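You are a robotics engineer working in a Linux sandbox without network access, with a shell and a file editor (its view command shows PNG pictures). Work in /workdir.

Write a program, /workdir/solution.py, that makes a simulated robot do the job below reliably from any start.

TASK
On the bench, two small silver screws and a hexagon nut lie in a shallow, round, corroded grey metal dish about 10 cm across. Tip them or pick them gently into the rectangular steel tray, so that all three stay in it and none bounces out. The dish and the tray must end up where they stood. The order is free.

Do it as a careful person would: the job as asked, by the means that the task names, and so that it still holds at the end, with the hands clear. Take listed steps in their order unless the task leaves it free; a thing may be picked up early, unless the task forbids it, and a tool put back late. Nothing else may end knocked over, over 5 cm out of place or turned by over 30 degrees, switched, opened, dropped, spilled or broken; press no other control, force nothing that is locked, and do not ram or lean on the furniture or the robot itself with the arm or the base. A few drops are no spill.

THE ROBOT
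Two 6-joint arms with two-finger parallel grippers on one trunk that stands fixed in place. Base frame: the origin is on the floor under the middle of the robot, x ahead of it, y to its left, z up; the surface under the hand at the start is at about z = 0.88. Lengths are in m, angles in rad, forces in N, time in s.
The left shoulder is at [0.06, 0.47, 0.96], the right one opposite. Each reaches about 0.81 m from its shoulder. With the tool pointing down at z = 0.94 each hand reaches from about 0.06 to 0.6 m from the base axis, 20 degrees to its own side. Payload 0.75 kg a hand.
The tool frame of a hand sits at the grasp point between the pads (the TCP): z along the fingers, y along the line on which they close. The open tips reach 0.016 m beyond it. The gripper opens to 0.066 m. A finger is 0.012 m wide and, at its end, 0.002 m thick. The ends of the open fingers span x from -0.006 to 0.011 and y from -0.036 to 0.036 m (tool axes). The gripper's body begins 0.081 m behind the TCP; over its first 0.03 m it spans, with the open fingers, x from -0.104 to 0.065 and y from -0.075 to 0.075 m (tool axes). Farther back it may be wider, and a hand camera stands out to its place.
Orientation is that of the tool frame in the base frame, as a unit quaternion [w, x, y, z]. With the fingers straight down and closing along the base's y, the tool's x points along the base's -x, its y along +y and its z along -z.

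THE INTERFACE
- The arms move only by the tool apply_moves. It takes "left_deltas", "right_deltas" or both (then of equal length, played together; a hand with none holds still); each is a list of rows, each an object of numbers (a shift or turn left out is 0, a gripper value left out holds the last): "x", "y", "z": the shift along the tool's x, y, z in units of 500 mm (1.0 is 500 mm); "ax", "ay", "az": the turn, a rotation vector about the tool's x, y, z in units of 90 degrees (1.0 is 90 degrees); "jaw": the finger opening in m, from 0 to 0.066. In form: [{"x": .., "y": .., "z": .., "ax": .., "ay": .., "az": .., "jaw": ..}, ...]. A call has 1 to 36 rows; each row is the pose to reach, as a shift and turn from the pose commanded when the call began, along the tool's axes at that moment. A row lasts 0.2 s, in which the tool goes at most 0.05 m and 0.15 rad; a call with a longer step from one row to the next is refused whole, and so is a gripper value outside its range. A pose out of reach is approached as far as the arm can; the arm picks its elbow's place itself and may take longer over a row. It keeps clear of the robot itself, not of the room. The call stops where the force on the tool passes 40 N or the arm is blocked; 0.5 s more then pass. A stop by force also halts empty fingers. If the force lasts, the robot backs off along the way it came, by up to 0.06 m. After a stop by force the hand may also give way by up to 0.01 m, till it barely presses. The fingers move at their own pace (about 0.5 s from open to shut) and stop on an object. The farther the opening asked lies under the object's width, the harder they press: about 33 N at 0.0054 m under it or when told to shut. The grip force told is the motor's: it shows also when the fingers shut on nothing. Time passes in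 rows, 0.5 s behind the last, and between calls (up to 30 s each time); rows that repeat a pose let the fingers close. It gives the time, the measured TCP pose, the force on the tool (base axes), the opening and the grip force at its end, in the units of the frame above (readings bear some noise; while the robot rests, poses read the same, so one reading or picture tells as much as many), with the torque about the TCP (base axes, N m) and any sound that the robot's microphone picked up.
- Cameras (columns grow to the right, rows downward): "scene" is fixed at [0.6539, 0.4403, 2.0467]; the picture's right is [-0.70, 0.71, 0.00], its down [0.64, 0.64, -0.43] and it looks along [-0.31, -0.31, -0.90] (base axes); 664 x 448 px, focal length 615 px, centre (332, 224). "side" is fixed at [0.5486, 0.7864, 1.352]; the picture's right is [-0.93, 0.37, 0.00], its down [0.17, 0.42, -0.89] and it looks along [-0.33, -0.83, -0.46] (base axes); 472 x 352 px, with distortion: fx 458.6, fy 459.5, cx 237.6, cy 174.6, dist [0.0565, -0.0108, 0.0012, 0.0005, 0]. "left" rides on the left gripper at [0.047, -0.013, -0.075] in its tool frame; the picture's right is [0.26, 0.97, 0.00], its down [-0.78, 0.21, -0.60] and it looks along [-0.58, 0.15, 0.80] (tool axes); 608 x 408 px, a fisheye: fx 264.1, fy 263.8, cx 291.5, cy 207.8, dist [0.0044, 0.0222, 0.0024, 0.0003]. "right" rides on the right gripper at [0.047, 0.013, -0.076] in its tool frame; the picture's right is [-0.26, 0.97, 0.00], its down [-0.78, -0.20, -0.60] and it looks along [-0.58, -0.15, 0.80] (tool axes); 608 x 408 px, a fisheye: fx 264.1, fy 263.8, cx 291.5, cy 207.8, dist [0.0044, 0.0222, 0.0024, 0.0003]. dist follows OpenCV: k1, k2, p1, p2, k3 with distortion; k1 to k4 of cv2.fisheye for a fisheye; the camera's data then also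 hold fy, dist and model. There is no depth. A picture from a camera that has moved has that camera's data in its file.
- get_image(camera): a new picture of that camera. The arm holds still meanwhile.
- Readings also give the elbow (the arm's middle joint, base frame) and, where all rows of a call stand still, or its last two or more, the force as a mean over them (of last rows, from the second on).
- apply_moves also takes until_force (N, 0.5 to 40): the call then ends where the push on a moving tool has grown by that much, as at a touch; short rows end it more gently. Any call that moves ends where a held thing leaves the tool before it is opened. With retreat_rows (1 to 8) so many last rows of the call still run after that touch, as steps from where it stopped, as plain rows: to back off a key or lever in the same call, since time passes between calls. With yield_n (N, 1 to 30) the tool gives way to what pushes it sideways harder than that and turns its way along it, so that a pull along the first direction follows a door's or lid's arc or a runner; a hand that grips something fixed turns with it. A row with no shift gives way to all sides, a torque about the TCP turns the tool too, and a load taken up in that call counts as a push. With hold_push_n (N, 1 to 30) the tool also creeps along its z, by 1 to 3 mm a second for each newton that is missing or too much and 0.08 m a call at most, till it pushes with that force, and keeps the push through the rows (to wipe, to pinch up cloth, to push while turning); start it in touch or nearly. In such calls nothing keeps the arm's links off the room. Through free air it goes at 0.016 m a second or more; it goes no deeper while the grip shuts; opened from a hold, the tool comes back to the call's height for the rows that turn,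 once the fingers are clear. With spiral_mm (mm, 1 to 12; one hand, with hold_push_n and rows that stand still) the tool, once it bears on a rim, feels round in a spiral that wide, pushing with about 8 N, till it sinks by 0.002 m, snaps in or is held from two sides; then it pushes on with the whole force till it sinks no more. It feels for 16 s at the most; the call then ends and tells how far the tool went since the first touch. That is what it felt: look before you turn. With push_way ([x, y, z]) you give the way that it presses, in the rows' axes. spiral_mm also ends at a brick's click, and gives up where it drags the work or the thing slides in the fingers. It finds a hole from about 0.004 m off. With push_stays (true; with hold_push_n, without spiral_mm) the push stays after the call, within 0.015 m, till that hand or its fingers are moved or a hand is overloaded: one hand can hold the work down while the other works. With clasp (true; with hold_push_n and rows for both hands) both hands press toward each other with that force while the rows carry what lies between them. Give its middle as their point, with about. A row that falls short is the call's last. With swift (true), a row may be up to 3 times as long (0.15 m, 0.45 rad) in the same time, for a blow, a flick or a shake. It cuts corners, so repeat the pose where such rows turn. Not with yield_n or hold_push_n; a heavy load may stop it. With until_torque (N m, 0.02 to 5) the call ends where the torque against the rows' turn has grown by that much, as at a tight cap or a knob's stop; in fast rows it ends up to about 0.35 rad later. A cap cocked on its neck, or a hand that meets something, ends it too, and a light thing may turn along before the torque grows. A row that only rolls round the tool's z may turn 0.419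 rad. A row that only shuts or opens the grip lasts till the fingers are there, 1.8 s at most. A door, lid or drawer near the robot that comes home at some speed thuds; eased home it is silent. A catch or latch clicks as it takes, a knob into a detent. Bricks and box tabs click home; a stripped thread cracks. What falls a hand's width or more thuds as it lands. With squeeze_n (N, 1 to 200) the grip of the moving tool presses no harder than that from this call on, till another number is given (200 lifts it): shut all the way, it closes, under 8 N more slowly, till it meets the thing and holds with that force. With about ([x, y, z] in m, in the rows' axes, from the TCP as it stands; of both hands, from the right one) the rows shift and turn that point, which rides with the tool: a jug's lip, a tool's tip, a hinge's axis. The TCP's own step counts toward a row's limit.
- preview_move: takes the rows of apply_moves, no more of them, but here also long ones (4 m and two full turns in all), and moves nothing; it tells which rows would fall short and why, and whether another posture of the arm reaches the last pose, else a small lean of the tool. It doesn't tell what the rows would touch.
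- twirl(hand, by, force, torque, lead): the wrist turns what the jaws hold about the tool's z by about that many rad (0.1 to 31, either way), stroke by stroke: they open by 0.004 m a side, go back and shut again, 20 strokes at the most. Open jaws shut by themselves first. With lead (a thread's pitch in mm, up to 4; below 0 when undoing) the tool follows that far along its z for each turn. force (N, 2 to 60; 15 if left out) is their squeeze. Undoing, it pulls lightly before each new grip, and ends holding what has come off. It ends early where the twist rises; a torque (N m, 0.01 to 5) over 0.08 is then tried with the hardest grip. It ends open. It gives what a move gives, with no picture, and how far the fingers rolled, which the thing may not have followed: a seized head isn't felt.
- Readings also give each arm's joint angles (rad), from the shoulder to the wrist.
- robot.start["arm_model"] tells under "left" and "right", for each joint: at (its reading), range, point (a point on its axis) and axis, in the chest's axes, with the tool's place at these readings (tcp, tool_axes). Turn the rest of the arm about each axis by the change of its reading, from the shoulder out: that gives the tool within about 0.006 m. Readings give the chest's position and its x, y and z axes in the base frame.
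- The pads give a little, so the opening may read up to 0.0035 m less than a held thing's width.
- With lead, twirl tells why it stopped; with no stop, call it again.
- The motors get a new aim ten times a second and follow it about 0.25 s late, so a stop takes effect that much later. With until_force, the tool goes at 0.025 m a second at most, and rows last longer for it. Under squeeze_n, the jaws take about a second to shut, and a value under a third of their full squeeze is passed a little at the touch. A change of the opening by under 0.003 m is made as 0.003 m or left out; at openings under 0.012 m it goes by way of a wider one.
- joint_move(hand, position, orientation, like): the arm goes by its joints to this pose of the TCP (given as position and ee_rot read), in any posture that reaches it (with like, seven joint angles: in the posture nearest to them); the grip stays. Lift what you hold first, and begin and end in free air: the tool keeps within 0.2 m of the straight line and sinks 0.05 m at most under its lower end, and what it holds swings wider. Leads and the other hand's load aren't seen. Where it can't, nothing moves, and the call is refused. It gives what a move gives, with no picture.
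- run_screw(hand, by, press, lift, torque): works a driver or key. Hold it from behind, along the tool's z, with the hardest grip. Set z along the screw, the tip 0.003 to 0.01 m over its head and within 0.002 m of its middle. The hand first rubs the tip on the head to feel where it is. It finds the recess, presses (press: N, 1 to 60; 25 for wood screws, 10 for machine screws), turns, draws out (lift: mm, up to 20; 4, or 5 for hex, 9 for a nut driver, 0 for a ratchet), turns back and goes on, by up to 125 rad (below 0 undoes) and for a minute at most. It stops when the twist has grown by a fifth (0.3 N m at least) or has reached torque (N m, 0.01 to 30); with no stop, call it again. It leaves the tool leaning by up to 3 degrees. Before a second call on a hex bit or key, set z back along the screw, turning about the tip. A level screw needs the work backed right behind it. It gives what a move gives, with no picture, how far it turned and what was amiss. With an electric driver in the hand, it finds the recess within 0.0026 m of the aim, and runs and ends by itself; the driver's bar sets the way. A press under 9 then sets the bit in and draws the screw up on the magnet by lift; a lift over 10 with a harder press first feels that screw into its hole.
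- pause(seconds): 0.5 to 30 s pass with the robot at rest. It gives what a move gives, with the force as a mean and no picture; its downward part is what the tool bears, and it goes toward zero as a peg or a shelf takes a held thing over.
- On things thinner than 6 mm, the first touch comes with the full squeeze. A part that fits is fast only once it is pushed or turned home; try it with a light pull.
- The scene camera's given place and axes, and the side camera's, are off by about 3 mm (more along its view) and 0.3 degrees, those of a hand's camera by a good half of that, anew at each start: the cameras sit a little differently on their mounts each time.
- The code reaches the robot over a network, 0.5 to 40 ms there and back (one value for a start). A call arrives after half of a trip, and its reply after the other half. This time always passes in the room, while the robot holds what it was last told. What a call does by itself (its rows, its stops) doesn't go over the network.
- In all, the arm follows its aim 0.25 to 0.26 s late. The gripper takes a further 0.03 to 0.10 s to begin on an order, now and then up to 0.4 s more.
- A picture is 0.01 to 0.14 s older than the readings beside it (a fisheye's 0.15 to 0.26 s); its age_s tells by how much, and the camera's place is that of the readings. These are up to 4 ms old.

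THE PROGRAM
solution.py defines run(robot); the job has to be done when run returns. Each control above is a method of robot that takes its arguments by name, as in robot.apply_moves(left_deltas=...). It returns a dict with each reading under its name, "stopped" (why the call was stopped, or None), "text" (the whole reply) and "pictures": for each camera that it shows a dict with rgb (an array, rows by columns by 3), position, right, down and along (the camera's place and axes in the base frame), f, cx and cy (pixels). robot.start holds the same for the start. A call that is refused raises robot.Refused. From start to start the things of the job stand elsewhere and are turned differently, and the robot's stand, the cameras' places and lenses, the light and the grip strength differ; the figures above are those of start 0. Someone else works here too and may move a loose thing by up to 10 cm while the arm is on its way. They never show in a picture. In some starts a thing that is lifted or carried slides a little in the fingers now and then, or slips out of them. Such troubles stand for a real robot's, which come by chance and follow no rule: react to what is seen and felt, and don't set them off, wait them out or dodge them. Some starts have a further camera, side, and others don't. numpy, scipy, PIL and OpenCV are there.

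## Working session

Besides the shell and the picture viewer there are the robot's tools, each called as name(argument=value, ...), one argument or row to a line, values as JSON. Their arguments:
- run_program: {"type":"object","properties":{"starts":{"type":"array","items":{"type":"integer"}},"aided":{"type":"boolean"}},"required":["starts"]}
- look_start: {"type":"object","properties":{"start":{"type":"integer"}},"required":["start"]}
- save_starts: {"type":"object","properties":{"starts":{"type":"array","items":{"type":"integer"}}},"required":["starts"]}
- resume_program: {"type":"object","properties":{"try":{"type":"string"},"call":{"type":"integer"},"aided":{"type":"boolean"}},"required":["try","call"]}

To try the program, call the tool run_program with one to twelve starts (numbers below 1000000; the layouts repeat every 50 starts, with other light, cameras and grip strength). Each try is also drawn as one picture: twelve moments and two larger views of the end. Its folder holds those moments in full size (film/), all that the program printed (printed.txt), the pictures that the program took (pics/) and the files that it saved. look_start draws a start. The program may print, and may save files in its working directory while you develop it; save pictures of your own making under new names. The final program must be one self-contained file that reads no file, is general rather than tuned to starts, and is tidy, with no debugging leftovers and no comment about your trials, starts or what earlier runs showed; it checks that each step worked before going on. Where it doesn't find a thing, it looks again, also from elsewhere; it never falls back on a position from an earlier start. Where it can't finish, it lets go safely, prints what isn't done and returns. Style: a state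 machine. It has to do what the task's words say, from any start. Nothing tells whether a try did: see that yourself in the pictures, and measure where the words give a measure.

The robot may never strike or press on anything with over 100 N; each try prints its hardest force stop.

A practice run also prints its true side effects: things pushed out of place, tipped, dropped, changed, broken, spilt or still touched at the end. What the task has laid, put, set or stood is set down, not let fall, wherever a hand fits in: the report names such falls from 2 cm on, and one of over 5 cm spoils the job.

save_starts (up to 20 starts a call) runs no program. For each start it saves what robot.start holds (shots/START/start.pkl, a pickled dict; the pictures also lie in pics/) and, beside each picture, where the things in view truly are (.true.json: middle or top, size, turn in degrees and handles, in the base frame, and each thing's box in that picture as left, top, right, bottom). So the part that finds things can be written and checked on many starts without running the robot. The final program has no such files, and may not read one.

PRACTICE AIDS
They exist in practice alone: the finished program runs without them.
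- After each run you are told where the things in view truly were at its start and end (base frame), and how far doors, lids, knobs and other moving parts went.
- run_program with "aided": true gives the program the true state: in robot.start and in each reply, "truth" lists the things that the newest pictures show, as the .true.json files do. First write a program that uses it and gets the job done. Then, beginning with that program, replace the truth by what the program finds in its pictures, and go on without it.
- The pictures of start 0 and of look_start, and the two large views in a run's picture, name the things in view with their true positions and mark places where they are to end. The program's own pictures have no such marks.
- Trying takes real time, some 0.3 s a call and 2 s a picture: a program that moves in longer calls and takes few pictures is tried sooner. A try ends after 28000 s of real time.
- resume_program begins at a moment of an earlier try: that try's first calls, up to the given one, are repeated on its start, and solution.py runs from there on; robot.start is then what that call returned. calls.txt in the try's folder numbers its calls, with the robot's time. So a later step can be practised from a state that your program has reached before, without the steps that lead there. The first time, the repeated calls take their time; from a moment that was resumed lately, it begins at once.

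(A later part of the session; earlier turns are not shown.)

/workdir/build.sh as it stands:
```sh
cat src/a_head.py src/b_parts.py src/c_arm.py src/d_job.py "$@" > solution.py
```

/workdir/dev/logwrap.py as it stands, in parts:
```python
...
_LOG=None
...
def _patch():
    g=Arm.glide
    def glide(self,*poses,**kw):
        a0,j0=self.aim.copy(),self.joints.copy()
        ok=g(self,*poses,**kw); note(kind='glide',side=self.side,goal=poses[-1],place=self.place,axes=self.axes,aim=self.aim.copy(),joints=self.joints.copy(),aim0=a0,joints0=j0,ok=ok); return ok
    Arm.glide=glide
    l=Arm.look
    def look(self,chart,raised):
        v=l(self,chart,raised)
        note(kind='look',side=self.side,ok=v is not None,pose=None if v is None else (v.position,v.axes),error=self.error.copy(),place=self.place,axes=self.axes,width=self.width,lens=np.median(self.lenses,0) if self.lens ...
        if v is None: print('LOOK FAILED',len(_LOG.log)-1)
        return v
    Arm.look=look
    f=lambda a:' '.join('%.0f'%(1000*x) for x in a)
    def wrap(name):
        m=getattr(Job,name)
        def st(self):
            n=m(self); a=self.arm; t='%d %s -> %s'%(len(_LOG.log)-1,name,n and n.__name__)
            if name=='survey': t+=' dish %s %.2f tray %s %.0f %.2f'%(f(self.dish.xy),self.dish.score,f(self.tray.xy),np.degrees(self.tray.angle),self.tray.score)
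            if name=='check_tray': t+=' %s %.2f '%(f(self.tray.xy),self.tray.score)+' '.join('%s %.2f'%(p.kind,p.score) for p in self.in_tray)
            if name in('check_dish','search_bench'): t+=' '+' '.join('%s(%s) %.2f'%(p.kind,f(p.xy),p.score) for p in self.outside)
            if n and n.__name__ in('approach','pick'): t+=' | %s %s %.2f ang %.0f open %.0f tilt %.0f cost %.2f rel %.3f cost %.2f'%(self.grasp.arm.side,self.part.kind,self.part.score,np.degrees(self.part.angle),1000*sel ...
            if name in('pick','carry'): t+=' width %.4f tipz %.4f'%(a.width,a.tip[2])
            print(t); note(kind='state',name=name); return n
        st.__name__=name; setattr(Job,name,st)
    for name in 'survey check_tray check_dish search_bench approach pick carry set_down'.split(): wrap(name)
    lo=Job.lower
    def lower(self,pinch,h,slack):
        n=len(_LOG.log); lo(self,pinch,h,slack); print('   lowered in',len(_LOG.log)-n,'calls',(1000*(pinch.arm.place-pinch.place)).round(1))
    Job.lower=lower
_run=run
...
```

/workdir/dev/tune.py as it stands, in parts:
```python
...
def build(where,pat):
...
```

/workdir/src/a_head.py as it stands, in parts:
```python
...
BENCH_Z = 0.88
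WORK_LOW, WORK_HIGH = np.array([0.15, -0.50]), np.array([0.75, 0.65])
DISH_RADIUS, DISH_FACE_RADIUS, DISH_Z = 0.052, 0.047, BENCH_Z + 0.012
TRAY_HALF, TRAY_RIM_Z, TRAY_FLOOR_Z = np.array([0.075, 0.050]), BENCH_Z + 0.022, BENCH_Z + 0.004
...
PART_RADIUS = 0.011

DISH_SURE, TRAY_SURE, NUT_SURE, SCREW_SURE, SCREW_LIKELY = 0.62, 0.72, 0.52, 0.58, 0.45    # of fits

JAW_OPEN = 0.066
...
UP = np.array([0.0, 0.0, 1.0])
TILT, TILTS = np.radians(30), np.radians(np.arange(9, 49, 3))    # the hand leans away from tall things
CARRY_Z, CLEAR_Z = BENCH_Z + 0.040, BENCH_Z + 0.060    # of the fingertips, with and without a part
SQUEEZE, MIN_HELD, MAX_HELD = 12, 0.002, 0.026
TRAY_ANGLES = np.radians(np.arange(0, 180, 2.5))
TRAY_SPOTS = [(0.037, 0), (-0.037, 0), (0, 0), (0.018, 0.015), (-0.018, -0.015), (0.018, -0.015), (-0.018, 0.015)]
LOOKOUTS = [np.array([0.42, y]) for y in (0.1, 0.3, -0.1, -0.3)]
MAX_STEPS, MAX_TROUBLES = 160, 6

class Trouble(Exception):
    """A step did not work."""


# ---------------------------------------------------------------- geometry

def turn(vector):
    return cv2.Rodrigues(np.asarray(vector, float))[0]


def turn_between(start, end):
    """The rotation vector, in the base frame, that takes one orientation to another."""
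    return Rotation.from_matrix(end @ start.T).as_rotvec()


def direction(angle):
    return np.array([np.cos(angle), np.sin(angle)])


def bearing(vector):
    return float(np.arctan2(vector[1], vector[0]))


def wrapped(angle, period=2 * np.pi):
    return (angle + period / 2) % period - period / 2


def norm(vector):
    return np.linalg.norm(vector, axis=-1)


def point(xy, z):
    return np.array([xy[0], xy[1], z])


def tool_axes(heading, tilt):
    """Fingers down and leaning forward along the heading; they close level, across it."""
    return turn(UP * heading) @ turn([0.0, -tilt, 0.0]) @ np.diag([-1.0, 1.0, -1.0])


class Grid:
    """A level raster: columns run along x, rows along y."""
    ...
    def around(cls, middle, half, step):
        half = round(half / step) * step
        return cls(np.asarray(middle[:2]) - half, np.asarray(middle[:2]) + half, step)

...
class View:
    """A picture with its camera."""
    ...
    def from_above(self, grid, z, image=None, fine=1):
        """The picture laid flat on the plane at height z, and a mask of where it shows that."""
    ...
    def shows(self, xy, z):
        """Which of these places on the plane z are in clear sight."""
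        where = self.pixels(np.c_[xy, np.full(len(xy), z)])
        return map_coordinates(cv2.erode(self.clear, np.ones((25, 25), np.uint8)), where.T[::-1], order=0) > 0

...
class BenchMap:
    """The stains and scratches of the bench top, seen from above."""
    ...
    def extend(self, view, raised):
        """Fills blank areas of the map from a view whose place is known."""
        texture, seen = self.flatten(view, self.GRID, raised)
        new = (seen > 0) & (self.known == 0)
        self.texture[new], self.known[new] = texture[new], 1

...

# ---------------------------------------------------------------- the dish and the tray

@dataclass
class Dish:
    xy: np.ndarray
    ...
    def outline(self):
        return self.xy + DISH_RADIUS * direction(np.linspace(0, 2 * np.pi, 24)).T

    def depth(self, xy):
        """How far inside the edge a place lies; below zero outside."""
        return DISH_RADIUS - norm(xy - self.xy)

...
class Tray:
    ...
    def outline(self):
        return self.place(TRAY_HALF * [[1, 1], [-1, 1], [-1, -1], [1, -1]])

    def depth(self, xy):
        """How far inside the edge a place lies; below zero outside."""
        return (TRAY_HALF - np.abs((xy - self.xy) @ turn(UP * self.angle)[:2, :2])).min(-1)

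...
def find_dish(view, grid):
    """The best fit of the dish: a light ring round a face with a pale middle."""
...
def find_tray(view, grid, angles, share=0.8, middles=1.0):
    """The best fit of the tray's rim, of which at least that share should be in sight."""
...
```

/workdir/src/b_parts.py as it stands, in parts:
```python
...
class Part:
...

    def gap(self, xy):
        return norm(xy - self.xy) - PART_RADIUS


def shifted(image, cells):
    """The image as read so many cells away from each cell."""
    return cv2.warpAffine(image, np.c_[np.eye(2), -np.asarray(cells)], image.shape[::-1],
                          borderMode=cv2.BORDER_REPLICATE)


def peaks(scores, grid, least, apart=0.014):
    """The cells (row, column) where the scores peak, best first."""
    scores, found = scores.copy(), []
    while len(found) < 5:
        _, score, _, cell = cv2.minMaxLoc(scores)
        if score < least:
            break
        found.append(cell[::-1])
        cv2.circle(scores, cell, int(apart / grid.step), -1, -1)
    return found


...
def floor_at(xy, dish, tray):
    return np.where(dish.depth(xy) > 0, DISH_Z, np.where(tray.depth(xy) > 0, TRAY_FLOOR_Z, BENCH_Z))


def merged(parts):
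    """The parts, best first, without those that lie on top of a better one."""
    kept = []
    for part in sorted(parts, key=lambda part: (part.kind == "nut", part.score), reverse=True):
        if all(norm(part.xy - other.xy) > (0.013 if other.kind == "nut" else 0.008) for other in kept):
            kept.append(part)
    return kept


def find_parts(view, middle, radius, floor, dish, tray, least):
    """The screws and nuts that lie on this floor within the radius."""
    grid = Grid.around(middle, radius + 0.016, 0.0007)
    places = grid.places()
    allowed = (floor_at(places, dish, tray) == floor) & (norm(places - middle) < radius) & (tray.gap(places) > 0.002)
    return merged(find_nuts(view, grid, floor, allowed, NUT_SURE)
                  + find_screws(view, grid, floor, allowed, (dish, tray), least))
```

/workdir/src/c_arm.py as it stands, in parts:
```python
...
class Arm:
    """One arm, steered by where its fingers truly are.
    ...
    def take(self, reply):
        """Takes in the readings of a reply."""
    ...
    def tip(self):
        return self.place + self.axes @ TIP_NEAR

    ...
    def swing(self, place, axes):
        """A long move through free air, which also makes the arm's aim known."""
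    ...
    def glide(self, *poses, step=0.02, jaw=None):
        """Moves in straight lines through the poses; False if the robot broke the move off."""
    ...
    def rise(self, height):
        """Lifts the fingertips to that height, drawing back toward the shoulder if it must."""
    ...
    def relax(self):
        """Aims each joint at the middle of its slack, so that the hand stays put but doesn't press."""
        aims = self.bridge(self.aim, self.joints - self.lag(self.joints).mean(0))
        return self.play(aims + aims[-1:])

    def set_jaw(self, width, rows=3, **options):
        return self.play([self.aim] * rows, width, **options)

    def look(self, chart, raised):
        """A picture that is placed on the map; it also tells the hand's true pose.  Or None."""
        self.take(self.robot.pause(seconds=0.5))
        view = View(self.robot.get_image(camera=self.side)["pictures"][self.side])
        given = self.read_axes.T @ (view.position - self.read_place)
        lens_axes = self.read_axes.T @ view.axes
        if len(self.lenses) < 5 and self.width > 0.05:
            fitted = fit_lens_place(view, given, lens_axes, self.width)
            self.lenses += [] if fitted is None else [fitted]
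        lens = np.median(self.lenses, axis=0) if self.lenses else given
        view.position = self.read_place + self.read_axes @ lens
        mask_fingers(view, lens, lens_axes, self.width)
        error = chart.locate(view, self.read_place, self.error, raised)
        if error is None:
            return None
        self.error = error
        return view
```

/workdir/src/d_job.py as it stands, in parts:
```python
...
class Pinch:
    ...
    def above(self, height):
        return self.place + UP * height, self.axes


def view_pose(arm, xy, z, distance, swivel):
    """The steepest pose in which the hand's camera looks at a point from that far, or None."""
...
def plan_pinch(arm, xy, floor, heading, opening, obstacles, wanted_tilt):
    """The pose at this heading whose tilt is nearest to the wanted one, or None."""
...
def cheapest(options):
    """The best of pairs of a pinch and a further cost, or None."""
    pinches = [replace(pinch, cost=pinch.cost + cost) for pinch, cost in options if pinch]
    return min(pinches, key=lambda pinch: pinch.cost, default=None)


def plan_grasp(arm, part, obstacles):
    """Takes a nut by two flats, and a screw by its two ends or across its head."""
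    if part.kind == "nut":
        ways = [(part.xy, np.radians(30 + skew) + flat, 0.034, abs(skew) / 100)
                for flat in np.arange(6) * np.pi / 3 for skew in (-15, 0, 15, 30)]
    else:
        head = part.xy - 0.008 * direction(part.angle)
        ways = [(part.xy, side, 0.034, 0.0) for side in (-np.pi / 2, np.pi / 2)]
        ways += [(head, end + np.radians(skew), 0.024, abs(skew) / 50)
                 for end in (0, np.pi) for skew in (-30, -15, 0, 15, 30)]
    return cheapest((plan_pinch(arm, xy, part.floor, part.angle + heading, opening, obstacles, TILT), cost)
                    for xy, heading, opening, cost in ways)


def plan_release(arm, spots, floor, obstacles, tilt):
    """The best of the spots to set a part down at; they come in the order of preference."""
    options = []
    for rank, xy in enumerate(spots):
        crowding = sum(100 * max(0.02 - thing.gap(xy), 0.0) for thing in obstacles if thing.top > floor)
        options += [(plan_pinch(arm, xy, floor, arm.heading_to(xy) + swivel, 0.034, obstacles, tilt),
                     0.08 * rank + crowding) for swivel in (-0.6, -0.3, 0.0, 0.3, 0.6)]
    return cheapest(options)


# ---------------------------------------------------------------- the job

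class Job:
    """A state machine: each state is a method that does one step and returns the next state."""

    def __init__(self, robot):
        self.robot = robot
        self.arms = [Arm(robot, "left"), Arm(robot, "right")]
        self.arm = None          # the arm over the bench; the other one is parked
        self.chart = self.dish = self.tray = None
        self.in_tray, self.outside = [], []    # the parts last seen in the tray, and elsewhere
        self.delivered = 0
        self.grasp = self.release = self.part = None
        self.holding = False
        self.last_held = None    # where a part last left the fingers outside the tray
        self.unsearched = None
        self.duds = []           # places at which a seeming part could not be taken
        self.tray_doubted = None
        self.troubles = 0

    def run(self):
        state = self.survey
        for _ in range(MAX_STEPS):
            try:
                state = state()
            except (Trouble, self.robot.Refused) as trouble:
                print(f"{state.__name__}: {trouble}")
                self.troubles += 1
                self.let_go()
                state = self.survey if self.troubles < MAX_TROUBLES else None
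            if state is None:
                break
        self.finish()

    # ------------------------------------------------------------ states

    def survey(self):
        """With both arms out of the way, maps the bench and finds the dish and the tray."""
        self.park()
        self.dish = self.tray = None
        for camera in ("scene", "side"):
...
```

View /tmp/a.png

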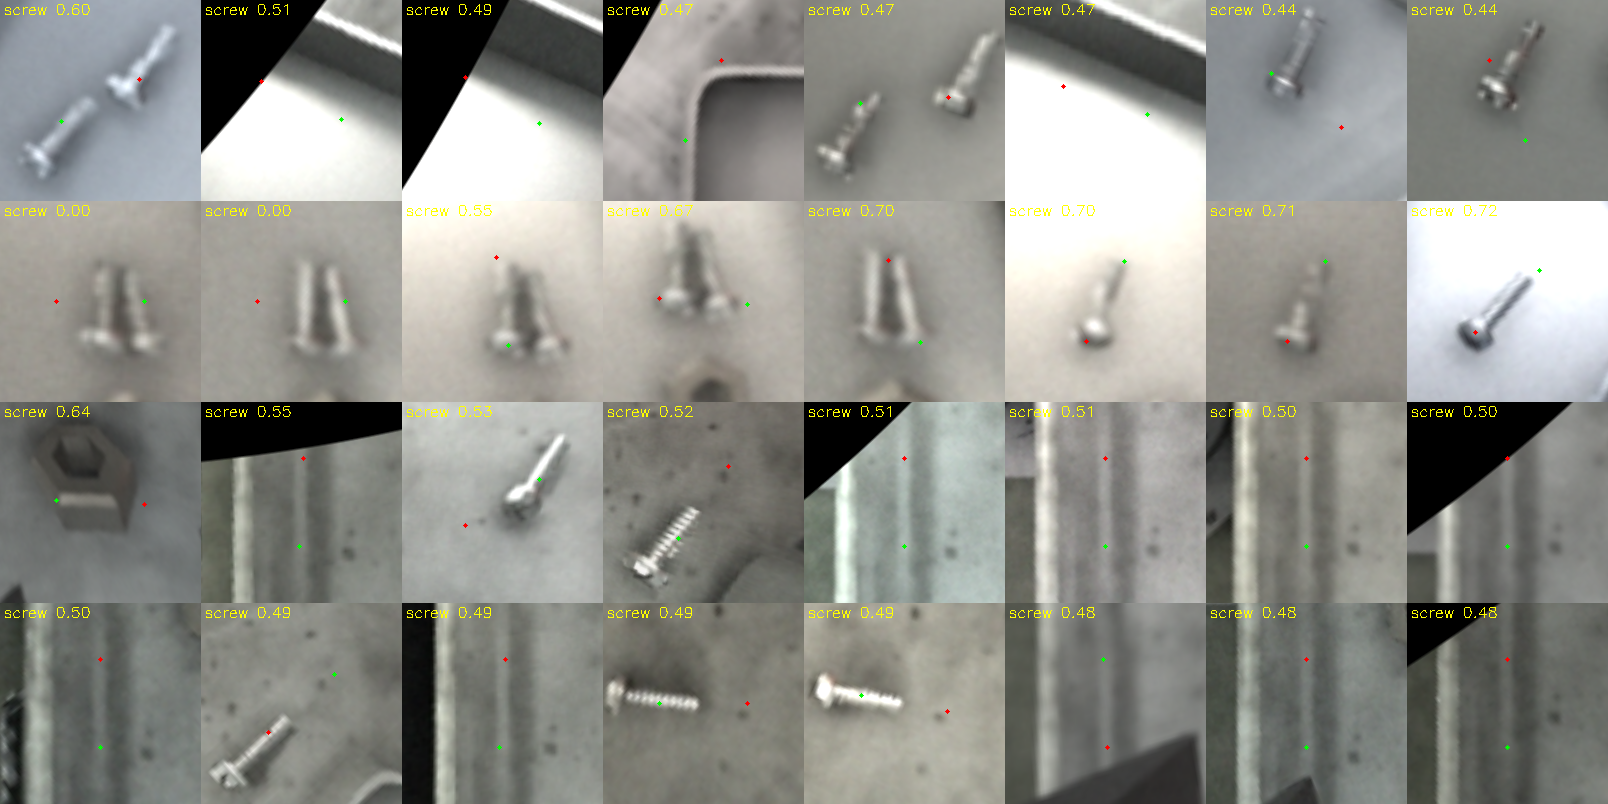

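```bash
cd /workdir && python - <<'E'
def edit(p,*pairs):
    s=open(p).read()
    for a,b in pairs:
        assert s.count(a)==1,(p,a,s.count(a))
        s=s.replace(a,b)
    open(p,'w').write(s)
edit('src/a_head.py',
('0.62, 0.72, 0.52, 0.58, 0.45 ','0.62, 0.72, 0.52, 0.62, 0.52 '),
('''class Trouble(Exception):
    """A step did not work."""
''','''class Trouble(Exception):
    """A step did not work."""


class Slip(Exception):
    """The part has left the fingers."""
'''),
('''

# ---------------------------------------------------------------- the dish and the tray
''','''

def find_front_edge(view, inside):
    """The x of the bench's front edge: the first long straight line from a place toward the robot."""
    grid = Grid((WORK_LOW[0], inside[1] - 0.25), (inside[0], inside[1] + 0.25), 0.002)
    flat, seen = view.from_above(grid, BENCH_Z, np.log(view.grey + 8), fine=2)
    steps = np.ma.masked_where(seen[:, 2:] * seen[:, :-2] == 0, flat[:, 2:] - flat[:, :-2])
    lines = np.flatnonzero(np.abs(np.ma.median(steps, axis=0)).filled(0) > 0.3)
    return grid.place((lines.max(initial=0), 0))[0]


# ---------------------------------------------------------------- the dish and the tray
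'''))
edit('src/b_parts.py',
('''    def gap(self, xy):
        return norm(xy - self.xy) - PART_RADIUS
''','''    def gap(self, xy):
        return norm(xy - self.xy) - PART_RADIUS

    def overlaps(self, other):
        """Whether the two can't both be there: a screw counts as a thin rod, a nut as a disc."""
        ours, theirs = (part.xy + np.linspace(-0.009, 0.009, 13)[:, None] * direction(part.angle)
                        * (part.kind == "screw") for part in (self, other))
        least = sum(0.0015 if part.kind == "screw" else 0.007 for part in (self, other))
        return norm(ours[:, None] - theirs).min() < least
'''),
('''        if all(norm(part.xy - other.xy) > (0.013 if other.kind == "nut" else 0.008) for other in kept):
''','''        if not any(part.overlaps(other) for other in kept):
'''),
('''def peaks(scores, grid, least, apart=0.014):''','''def peaks(scores, grid, least, apart=0.008):'''),
('while len(found) < 5:','while len(found) < 8:'))
edit('src/c_arm.py',
('''    def look(self, chart, raised):
        """A picture that is placed on the map; it also tells the hand's true pose.  Or None."""
        self.take(self.robot.pause(seconds=0.5))
''','''    def wait(self, seconds):
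        self.take(self.robot.pause(seconds=seconds))

    def look(self, chart, raised):
        """A picture that is placed on the map; it also tells the hand's true pose.  Or None."""
        self.wait(0.5)
'''))
s=open('src/d_job.py').read()
a=s.index('# ---------------------------------------------------------------- the job')
head=s[:a]
head=head.replace('''def plan_grasp(arm, part, obstacles):''','''def plan_grasp(arm, part, obstacles, tilt):''').replace("opening, obstacles, TILT), cost)","opening, obstacles, tilt), cost)")
head=head.replace('''def plan_release(arm, spots, floor, obstacles, tilt):
    """The best of the spots to set a part down at; they come in the order of preference."""''','''def plan_release(arm, spots, floor, obstacles, tilt, far_x):
    """The best of the spots to set a part down at; they come in the order of preference."""''').replace("0.08 * rank + crowding) for","0.08 * rank + crowding + 15 * max(xy[0] - far_x, 0.0))\n                    for")
body='''# ---------------------------------------------------------------- the job

class Job:
    """A state machine: each state is a method that does one step and returns the next state."""

    def __init__(self, robot):
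        self.robot = robot
        self.arms = [Arm(robot, "left"), Arm(robot, "right")]
        self.arm = None              # the arm over the bench; the other one is parked
        self.chart = self.dish = self.tray = self.front_x = None
        self.in_tray, self.outside = [], []    # the parts last seen in the tray, and elsewhere
        self.laid = []               # the parts as they were set down in the tray
        self.part = self.grasp = self.release = None
        self.holding = False
        self.lifted = 0
        self.strays = []             # places at which a part left the fingers outside the tray
        self.duds = []               # places at which a seeming part could not be taken
        self.unsearched = None
        self.tray_doubted = None
        self.troubles = 0

    def run(self):
        state = self.survey
        for _ in range(MAX_STEPS):
            try:
                state = state()
            except Slip:
                print(f"The {self.part.kind} slipped out of the fingers.")
                state = self.check_tray
            except (Trouble, self.robot.Refused) as trouble:
                print(f"{state.__name__}: {trouble}")
                self.troubles += 1
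                self.let_go()
                state = self.survey if self.troubles < MAX_TROUBLES else None
            if state is None:
                break
        self.finish()

    # ------------------------------------------------------------ states

    def survey(self):
        """With both arms out of the way, maps the bench and finds the dish and the tray."""
        self.park()
        self.dish = self.tray = None
        scene = self.fixed_view("scene")
        self.recognise(scene, Grid(WORK_LOW, WORK_HIGH, 0.0015))
        if not (self.dish and self.tray) and "side" in self.robot.start["pictures"]:
            self.recognise(self.fixed_view("side"), Grid(WORK_LOW, WORK_HIGH, 0.0015))
        self.chart = BenchMap(scene, self.raised)
        for xy in LOOKOUTS:
            if not (self.dish and self.tray):
                self.recognise(self.look_at(xy, BENCH_Z, 0.3), Grid.around(xy, 0.25, 0.0015))
        if not (self.dish and self.tray):
            raise Trouble(f"the {'tray' if self.dish else 'dish'} isn't to be seen")
        self.front_x = find_front_edge(scene, self.dish.xy)
        return self.check_tray

    def check_tray(self):
        """Looks where the tray stands and what lies in it."""
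        self.in_tray, seen = [], False
        for swivel in (0.0, 0.6, -0.6):
            view = self.look_at(self.tray.xy, TRAY_FLOOR_Z, 0.24, swivel)
            tray = find_tray(view, Grid.around(self.tray.xy, 0.2, 0.0015), TRAY_ANGLES)
            if tray.score < TRAY_SURE:
                continue
            if norm(tray.xy - self.tray.xy) > 0.012 or abs(wrapped(tray.angle - self.tray.angle, np.pi)) > 0.1:
                self.tray, self.in_tray, self.laid = tray, [], []
                return self.check_tray
            seen = True
            self.in_tray = merged(self.in_tray + self.parts(view, tray.xy, 0.085, TRAY_FLOOR_Z, SCREW_SURE))
            if len(self.in_tray) >= min(self.lifted, 3):
                break
        if not seen:
            raise Trouble("the tray isn't where it was")
        return self.check_dish

    def check_dish(self):
        """Looks where the dish stands and chooses the next part on it."""
        self.outside, seen = [], False
        for swivel, least in ((0.0, SCREW_SURE), (-0.5, SCREW_SURE), (0.5, SCREW_LIKELY)):
            view = self.look_at(self.dish.xy, DISH_Z, 0.19, swivel)
            dish = find_dish(view, Grid.around(self.dish.xy, 0.17, 0.001))
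            if dish.score > DISH_SURE:
                self.dish, seen = dish, True
                self.outside = self.parts(view, dish.xy, DISH_RADIUS, DISH_Z, least)
                if self.choose():
                    return self.approach
                if not self.missing():
                    return None
        if not seen:
            raise Trouble("the dish isn't where it was")
        self.unsearched = self.surroundings()
        return self.search_bench

    def search_bench(self):
        """Looks over the next patch of the bench for a part that isn't in the dish or the tray."""
        if not len(self.unsearched):
            self.troubles += MAX_TROUBLES // 3
            raise Trouble("a part is missing, and not to be seen on the bench")
        likely = np.array(self.strays or [self.dish.xy])
        nearest = self.unsearched[norm(self.unsearched[:, None] - likely).min(1).argmin()]
        view = self.look_over(nearest, 0.21)
        shown = view.shows(self.unsearched, BENCH_Z) & (norm(self.unsearched - nearest) < 0.08)
        self.unsearched = self.unsearched[~shown & (norm(self.unsearched - nearest) > 0.03)]
        for seeming in self.bench_parts(view, nearest, 0.1, SCREW_LIKELY):
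            view = self.look_over(seeming.xy, 0.17, swivel=0.3)
            least = SCREW_LIKELY if seeming.score > SCREW_SURE else SCREW_SURE
            self.outside = self.bench_parts(view, seeming.xy, 0.04, least)
            if self.choose():
                return self.approach
            self.duds.append(seeming.xy)
        return self.search_bench

    def approach(self):
        """Brings the open fingers over the part and looks at it from there."""
        arm, part = self.grasp.arm, self.part
        if arm is not self.arm:
            self.look_at(part.xy, part.floor, 0.19, arms=[arm])
        self.check(arm.glide(self.grasp.above(0.045), self.grasp.above(0.028), jaw=self.grasp.opening))
        view = arm.look(self.chart, self.raised)
        near = self.parts(view, part.xy, 0.012, part.floor, SCREW_LIKELY - 0.05) if view else []
        found = next((other for other in near if other.kind == part.kind), None)
        if found and norm(found.xy - part.xy) < 0.004 and found.score < part.score - 0.1:
            found = part    # it hasn't moved, and was seen more clearly from above
        grasp = found and plan_grasp(arm, found, self.obstacles(part), self.tilt_at(found.xy))
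        if not grasp:
            self.duds.append(part.xy)
            return self.check_dish
        if grasp.opening != self.grasp.opening or norm(turn_between(grasp.axes, self.grasp.axes)) > 0.3:
            self.check(arm.glide(grasp.above(0.028), jaw=grasp.opening))
            arm.look(self.chart, self.raised)
        self.part, self.grasp = found, grasp
        return self.pick

    def pick(self):
        """Sets the fingertips on the floor, closes them on the part and lifts it a little."""
        arm, grasp = self.arm, self.grasp
        self.duds.append(self.part.xy)
        self.lower(grasp, 0.0, 0.0022)
        self.check(arm.relax())
        arm.set_jaw(0.0, rows=6, squeeze_n=SQUEEZE)
        if not MIN_HELD < arm.width < MAX_HELD:
            arm.set_jaw(grasp.opening)
            return self.check_dish
        self.holding = True
        self.check(arm.glide(grasp.above(CARRY_Z - grasp.floor), step=0.01))
        self.duds.pop()
        self.lifted += 1
        return self.carry

    def carry(self):
        """Carries the part low over the bench, and makes sure that the tray is under it."""
        arm, release = self.arm, self.release
        self.check(arm.glide(release.above(CARRY_Z - release.floor)))
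        view = arm.look(self.chart, self.raised)
        self.check()
        if release.floor == TRAY_FLOOR_Z and not self.tray_under_hand(view):
            self.release = self.grasp
            return self.carry
        return self.set_down

    def set_down(self):
        """Lowers the part to the floor and lets it go."""
        arm, release = self.arm, self.release
        self.lower(release, 0.001 + PART_RADIUS * abs(release.tilt - self.grasp.tilt), 0.006)
        if release.floor == TRAY_FLOOR_Z:
            self.laid.append(replace(self.part, xy=arm.tip[:2], floor=TRAY_FLOOR_Z))
        self.open_and_leave()
        return self.survey if release is self.grasp else self.check_tray

    def finish(self):
        """Clears the hands away and tells what is left undone."""
        self.let_go()
        try:
            self.park()
        except (Trouble, self.robot.Refused) as trouble:
            print(f"Not done: the hands aren't parked ({trouble}).")
        if self.missing():
            print(f"Not done: not seen in the tray: {', '.join(self.missing())}.")
        else:
            print("Done: both screws and the nut lie in the tray.")

    # ------------------------------------------------------------ seeing

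    @property
    def raised(self):
        return [thing for thing in (self.dish, self.tray) if thing]

    @property
    def far_x(self):
        """Tall things may stand behind the dish; beyond this line the hand leans back more."""
        return self.dish.xy[0] + 0.03

    def fixed_view(self, camera):
        return View(self.robot.get_image(camera=camera)["pictures"][camera])

    def recognise(self, view, grid):
        if not self.dish:
            dish = find_dish(view, grid)
            self.dish = dish if dish.score > DISH_SURE else None
        if not self.tray:
            tray = find_tray(view, grid, TRAY_ANGLES)
            self.tray = tray if tray.score > TRAY_SURE else None

    def parts(self, view, middle, radius, floor, least):
        return find_parts(view, middle, radius, floor, self.dish, self.tray, least)

    def bench_parts(self, view, middle, radius, least):
        return [part for part in self.parts(view, middle, radius, BENCH_Z, least)
                if self.front_x + 0.012 < part.xy[0] < self.far_x + 0.07 and not self.given_up(part)]

    def missing(self):
        kinds = [part.kind for part in self.in_tray]
        return ["screw"] * (2 - kinds.count("screw")) + ["nut"] * (1 - kinds.count("nut"))

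    def surroundings(self):
        """Places on the bench round the dish and the tray, to which a part may have strayed."""
        sides = np.vstack([self.dish.outline(), self.tray.outline()])[:, 1]
        places = Grid((self.front_x + 0.02, sides.min() - 0.14),
                      (self.far_x + 0.06, sides.max() + 0.14), 0.015).places()
        return places[floor_at(places, self.dish, self.tray) == BENCH_Z]

    def look_at(self, xy, z, distance, swivel=0.0, arms=None):
        """A placed picture of a point, taken with the open hand from above."""
        for shift in (0.0, 0.3, -0.3):
            for arm in arms or sorted(self.arms, key=lambda arm: arm is not (self.arm or self.arms[0])):
                pose = view_pose(arm, xy, z, distance, swivel + shift)
                if pose:
                    self.bring(arm, pose)
                    view = arm.look(self.chart, self.raised)
                    if view:
                        self.chart.extend(view, self.raised)
                        return view
                    break
        raise Trouble(f"no usable picture of {np.round(xy, 2)}")

    def look_over(self, xy, distance, swivel=0.0):
        """The same for a place on the bench, from over the bench's free strip."""
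        aim = np.array([np.clip(xy[0], self.front_x + 0.06, self.far_x), xy[1]])
        return self.look_at(aim, BENCH_Z, distance, swivel)

    def tray_under_hand(self, view):
        """Whether the rim runs where it did.  If it was doubted there before, it is trusted."""
        if self.tray_doubted is not None and norm(self.tray_doubted - self.tray.xy) < 0.01:
            self.tray_doubted = None
            return True
        grid = Grid.around(self.tray.xy, 0.105, 0.0015)
        near = norm(grid.places() - self.tray.xy) < 0.006
        angles = self.tray.angle + np.radians([-3, 0, 3])
        if view and find_tray(view, grid, angles, 0.25, near).score > 0.6:
            return True
        self.tray_doubted = self.tray.xy
        return False

    # ------------------------------------------------------------ planning

    def obstacles(self, part):
        others = self.in_tray + self.laid + self.outside
        return self.raised + merged([other for other in others if other is not part])

    def given_up(self, part):
        tries = sum(norm(dud - part.xy) < 0.008 for dud in self.duds)
        return tries >= (4 if part.score > SCREW_SURE else 1)

    def tilt_at(self, xy):
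        return TILT + np.clip(6 * (xy[0] - self.far_x), 0.0, 0.3)

    def choose(self):
        """Chooses a part, an arm and a spot: in the tray, or else where the other arm takes over."""
        for part in self.outside:
            if self.given_up(part):
                continue
            obstacles = self.obstacles(part)
            grasps = [grasp for arm in self.arms
                      if (grasp := plan_grasp(arm, part, obstacles, self.tilt_at(part.xy)))]
            for spots, floor in ((self.tray.place(TRAY_SPOTS), TRAY_FLOOR_Z), (self.relay_spots(part), BENCH_Z)):
                plans = [(grasp, release) for grasp in grasps if (release := plan_release(
                    grasp.arm, spots, floor, obstacles, min(grasp.tilt, 0.6), self.far_x))]
                if plans:
                    self.part = part
                    self.grasp, self.release = min(plans, key=lambda plan: plan[0].cost + plan[1].cost
                                                   + (plan[0].arm is not self.arm))
                    return True
        return False

    def relay_spots(self, part):
        """Free places between the dish and the tray that are easy to reach for both arms."""
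        way = self.tray.xy - self.dish.xy
        spots = [self.dish.xy + share * way + aside * direction(bearing(way) + np.pi / 2)
                 for share in np.linspace(0, 1, 21) for aside in (-0.03, 0.0, 0.03, 0.05)]
        spots = [xy for xy in spots if min(-self.dish.depth(xy), -self.tray.depth(xy), part.gap(xy)) > 0.025]
        return sorted(spots, key=lambda xy: max(norm(xy - arm.chain.shoulder[:2]) for arm in self.arms))[:6]

    # ------------------------------------------------------------ moving

    def check(self, arrived=True):
        """Makes sure that a move has arrived, and that a held part is still between the fingers."""
        if self.holding and not arrived:
            self.arm.wait(1.0)
        if self.holding and self.arm.width < MIN_HELD:
            self.note_parting()
            raise Slip
        if not arrived:
            raise Trouble("the arm was stopped on its way")

    def note_parting(self):
        self.holding = False
        if self.tray.depth(self.arm.tip[:2]) < 0.015:
            self.strays.append(self.arm.tip[:2])

    def bring(self, arm, pose):
        """Brings an open hand to a pose well above the bench."""
        if self.arm not in (None, arm):
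            self.park()
        if self.arm and arm.tip[2] < CLEAR_Z - 0.01:
            self.check(arm.rise(CLEAR_Z))
        if not (self.arm and arm.synced):
            self.arm = arm
            arm.swing(*pose)
        self.check(arm.glide(pose, step=0.03, jaw=JAW_OPEN))

    def park(self):
        for arm, outward in zip(self.arms[::-1], (-0.7, 0.7)):
            place = point(arm.chain.shoulder[:2] + 0.27 * direction(outward), BENCH_Z + 0.27)
            if norm(arm.place - place) > 0.05:
                if arm.tip[2] < CLEAR_Z + 0.03:
                    arm.rise(CLEAR_Z + 0.04)
                arm.swing(place, tool_axes(outward, 0.1))
        self.arm = None

    def lower(self, pinch, height, slack):
        """Brings the fingertips to that height over the floor, and no more than slack aside."""
        arm = pinch.arm
        for _ in range(4):
            self.check(arm.glide(pinch.above(0.009), step=0.008))
            self.check(arm.glide(pinch.above(height), step=0.004))
            for extra in (0.001, 0.003):
                if arm.place[2] - pinch.place[2] > height + 0.0022:
                    self.check(arm.glide(pinch.above(height - extra)))
            miss = arm.place - pinch.above(height)[0]
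            if miss[2] > 0.006:
                raise Trouble("something lies under the fingers")
            if norm(miss[:2]) < slack:
                return

    def open_and_leave(self):
        self.arm.set_jaw(max(self.arm.width + 0.010, 0.020))
        self.note_parting()
        self.arm.rise(CLEAR_Z)

    def let_go(self):
        """After trouble, sets a held part down on whatever lies under it."""
        if not self.holding:
            return
        arm = self.arm
        try:
            drop = arm.tip[2] - floor_at(arm.tip[:2], self.dish, self.tray) - 0.003
            arm.glide((arm.place - UP * max(drop, 0.0), arm.axes), step=0.005)
            self.open_and_leave()
        except (Trouble, self.robot.Refused) as trouble:
            print(f"Not done: the {self.part.kind} couldn't be set down ({trouble}).")


def run(robot):
    Job(robot).run()
'''
open('src/d_job.py','w').write(head+body)
E
cat > dev/faults.py <<'E'

# Fault injection for development: the mode is taken from the tray's true x so that each start gets one.
MODES=%MODES%
_ST={}
def _mode(job):
    if 'mode' not in _ST:
        t=[t for t in _LOG.log[0]['truth'] if t['name']=='steel parts tray'][0]
        _ST['rng']=np.random.default_rng(int(1e5*t['centre'][0]+1e7*abs(t['centre'][1])+1e6*_LOG.log[0]['pictures']['scene']['f']))
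        _ST['mode']=MODES[_ST['rng'].integers(len(MODES))]; _ST['at']=_ST['rng'].integers(3); _ST['n']=0
        print('The mode is',_ST['mode'],_ST['at'])
    return _ST['mode']
_carry=Job.carry
def carry(self):
    m=_mode(self); rng=_ST['rng']; n=_ST['n']; _ST['n']+=1
    if m=='drop' and n in(_ST['at'],_ST['at']+2):
        a=self.arm; goal=self.release.above(CARRY_Z-self.release.floor); sh=rng.uniform(.15,.8)
        a.glide((a.place+sh*(goal[0]-a.place),turn(sh*turn_between(a.axes,goal[1]))@a.axes))
        a.set_jaw(.036); a.set_jaw(0.,rows=8); print('The drop at',a.tip.round(3)); self.check()
    return _carry(self)
Job.carry=carry
_cd=Job.check_dish
def check_dish(self):
    m=_mode(self); rng=_ST['rng']
    if m=='tray' and _ST['n']==0 and 'done' not in _ST:
        _ST['done']=1
        for _ in range(99):
            d=rng.uniform(.025,.1)*direction(rng.uniform(0,7))
            if self.tray.xy[0]+d[0]<self.far_x and norm(self.tray.xy+d-self.dish.xy)>.13: break
        self.tray=Tray(self.tray.xy+d,self.tray.angle,1.); print('The tray belief shifted',d.round(3))
    if m=='dish' and _ST['n']==_ST['at'] and 'done' not in _ST:
        _ST['done']=1; d=rng.uniform(.03,.1)*direction(rng.uniform(1.5,4.7)); self.dish=Dish(self.dish.xy+d,1.); print('The dish belief shifted',d.round(3))
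    return _cd(self)
Job.check_dish=check_dish
_pr=plan_release
def plan_release(arm,spots,floor,obstacles,tilt,far):
    if _ST.get('mode')=='relay' and arm.side=='right' and floor==TRAY_FLOOR_Z: return None
    return _pr(arm,spots,floor,obstacles,tilt,far)
_pg=plan_grasp
def plan_grasp(arm,part,obstacles,tilt):
    if _ST.get('mode')=='relay' and arm.side=='left' and part.floor==DISH_Z: return None
    if _ST.get('mode')=='head' and part.kind=='screw':
        head=part.xy-0.008*direction(part.angle)
        g=cheapest((plan_pinch(arm,head,part.floor,part.angle+end+np.radians(sk),.024,obstacles,tilt),abs(sk)/50) for end in(0,np.pi) for sk in(-30,-15,0,15,30))
        if g or arm.side=='right': return g
    return _pg(arm,part,obstacles,tilt)
_rec=Job.recognise
def recognise(self,view,grid):
    if _mode(self)=='blind' and not view.fisheye and (_ST['at'] or view.grey.shape[1]>600): return
    _rec(self,view,grid)
Job.recognise=recognise
E
cat > mkfault.sh <<'E'
sed "s/%MODES%/$1/" dev/faults.py > /tmp/faults.py; sh build.sh dev/logwrap.py /tmp/faults.py; python -c "import ast;ast.parse(open('solution.py').read())"
E
sed -i 's/    Job.lower=lower/    Job.lower=lower/' dev/logwrap.py
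sh mkfault.sh "['drop','drop','tray','relay','blind','dish','head']"; python -m pyflakes solution.py 2>&1 | head
```

```text
python3.13: No module named pyflakes
```

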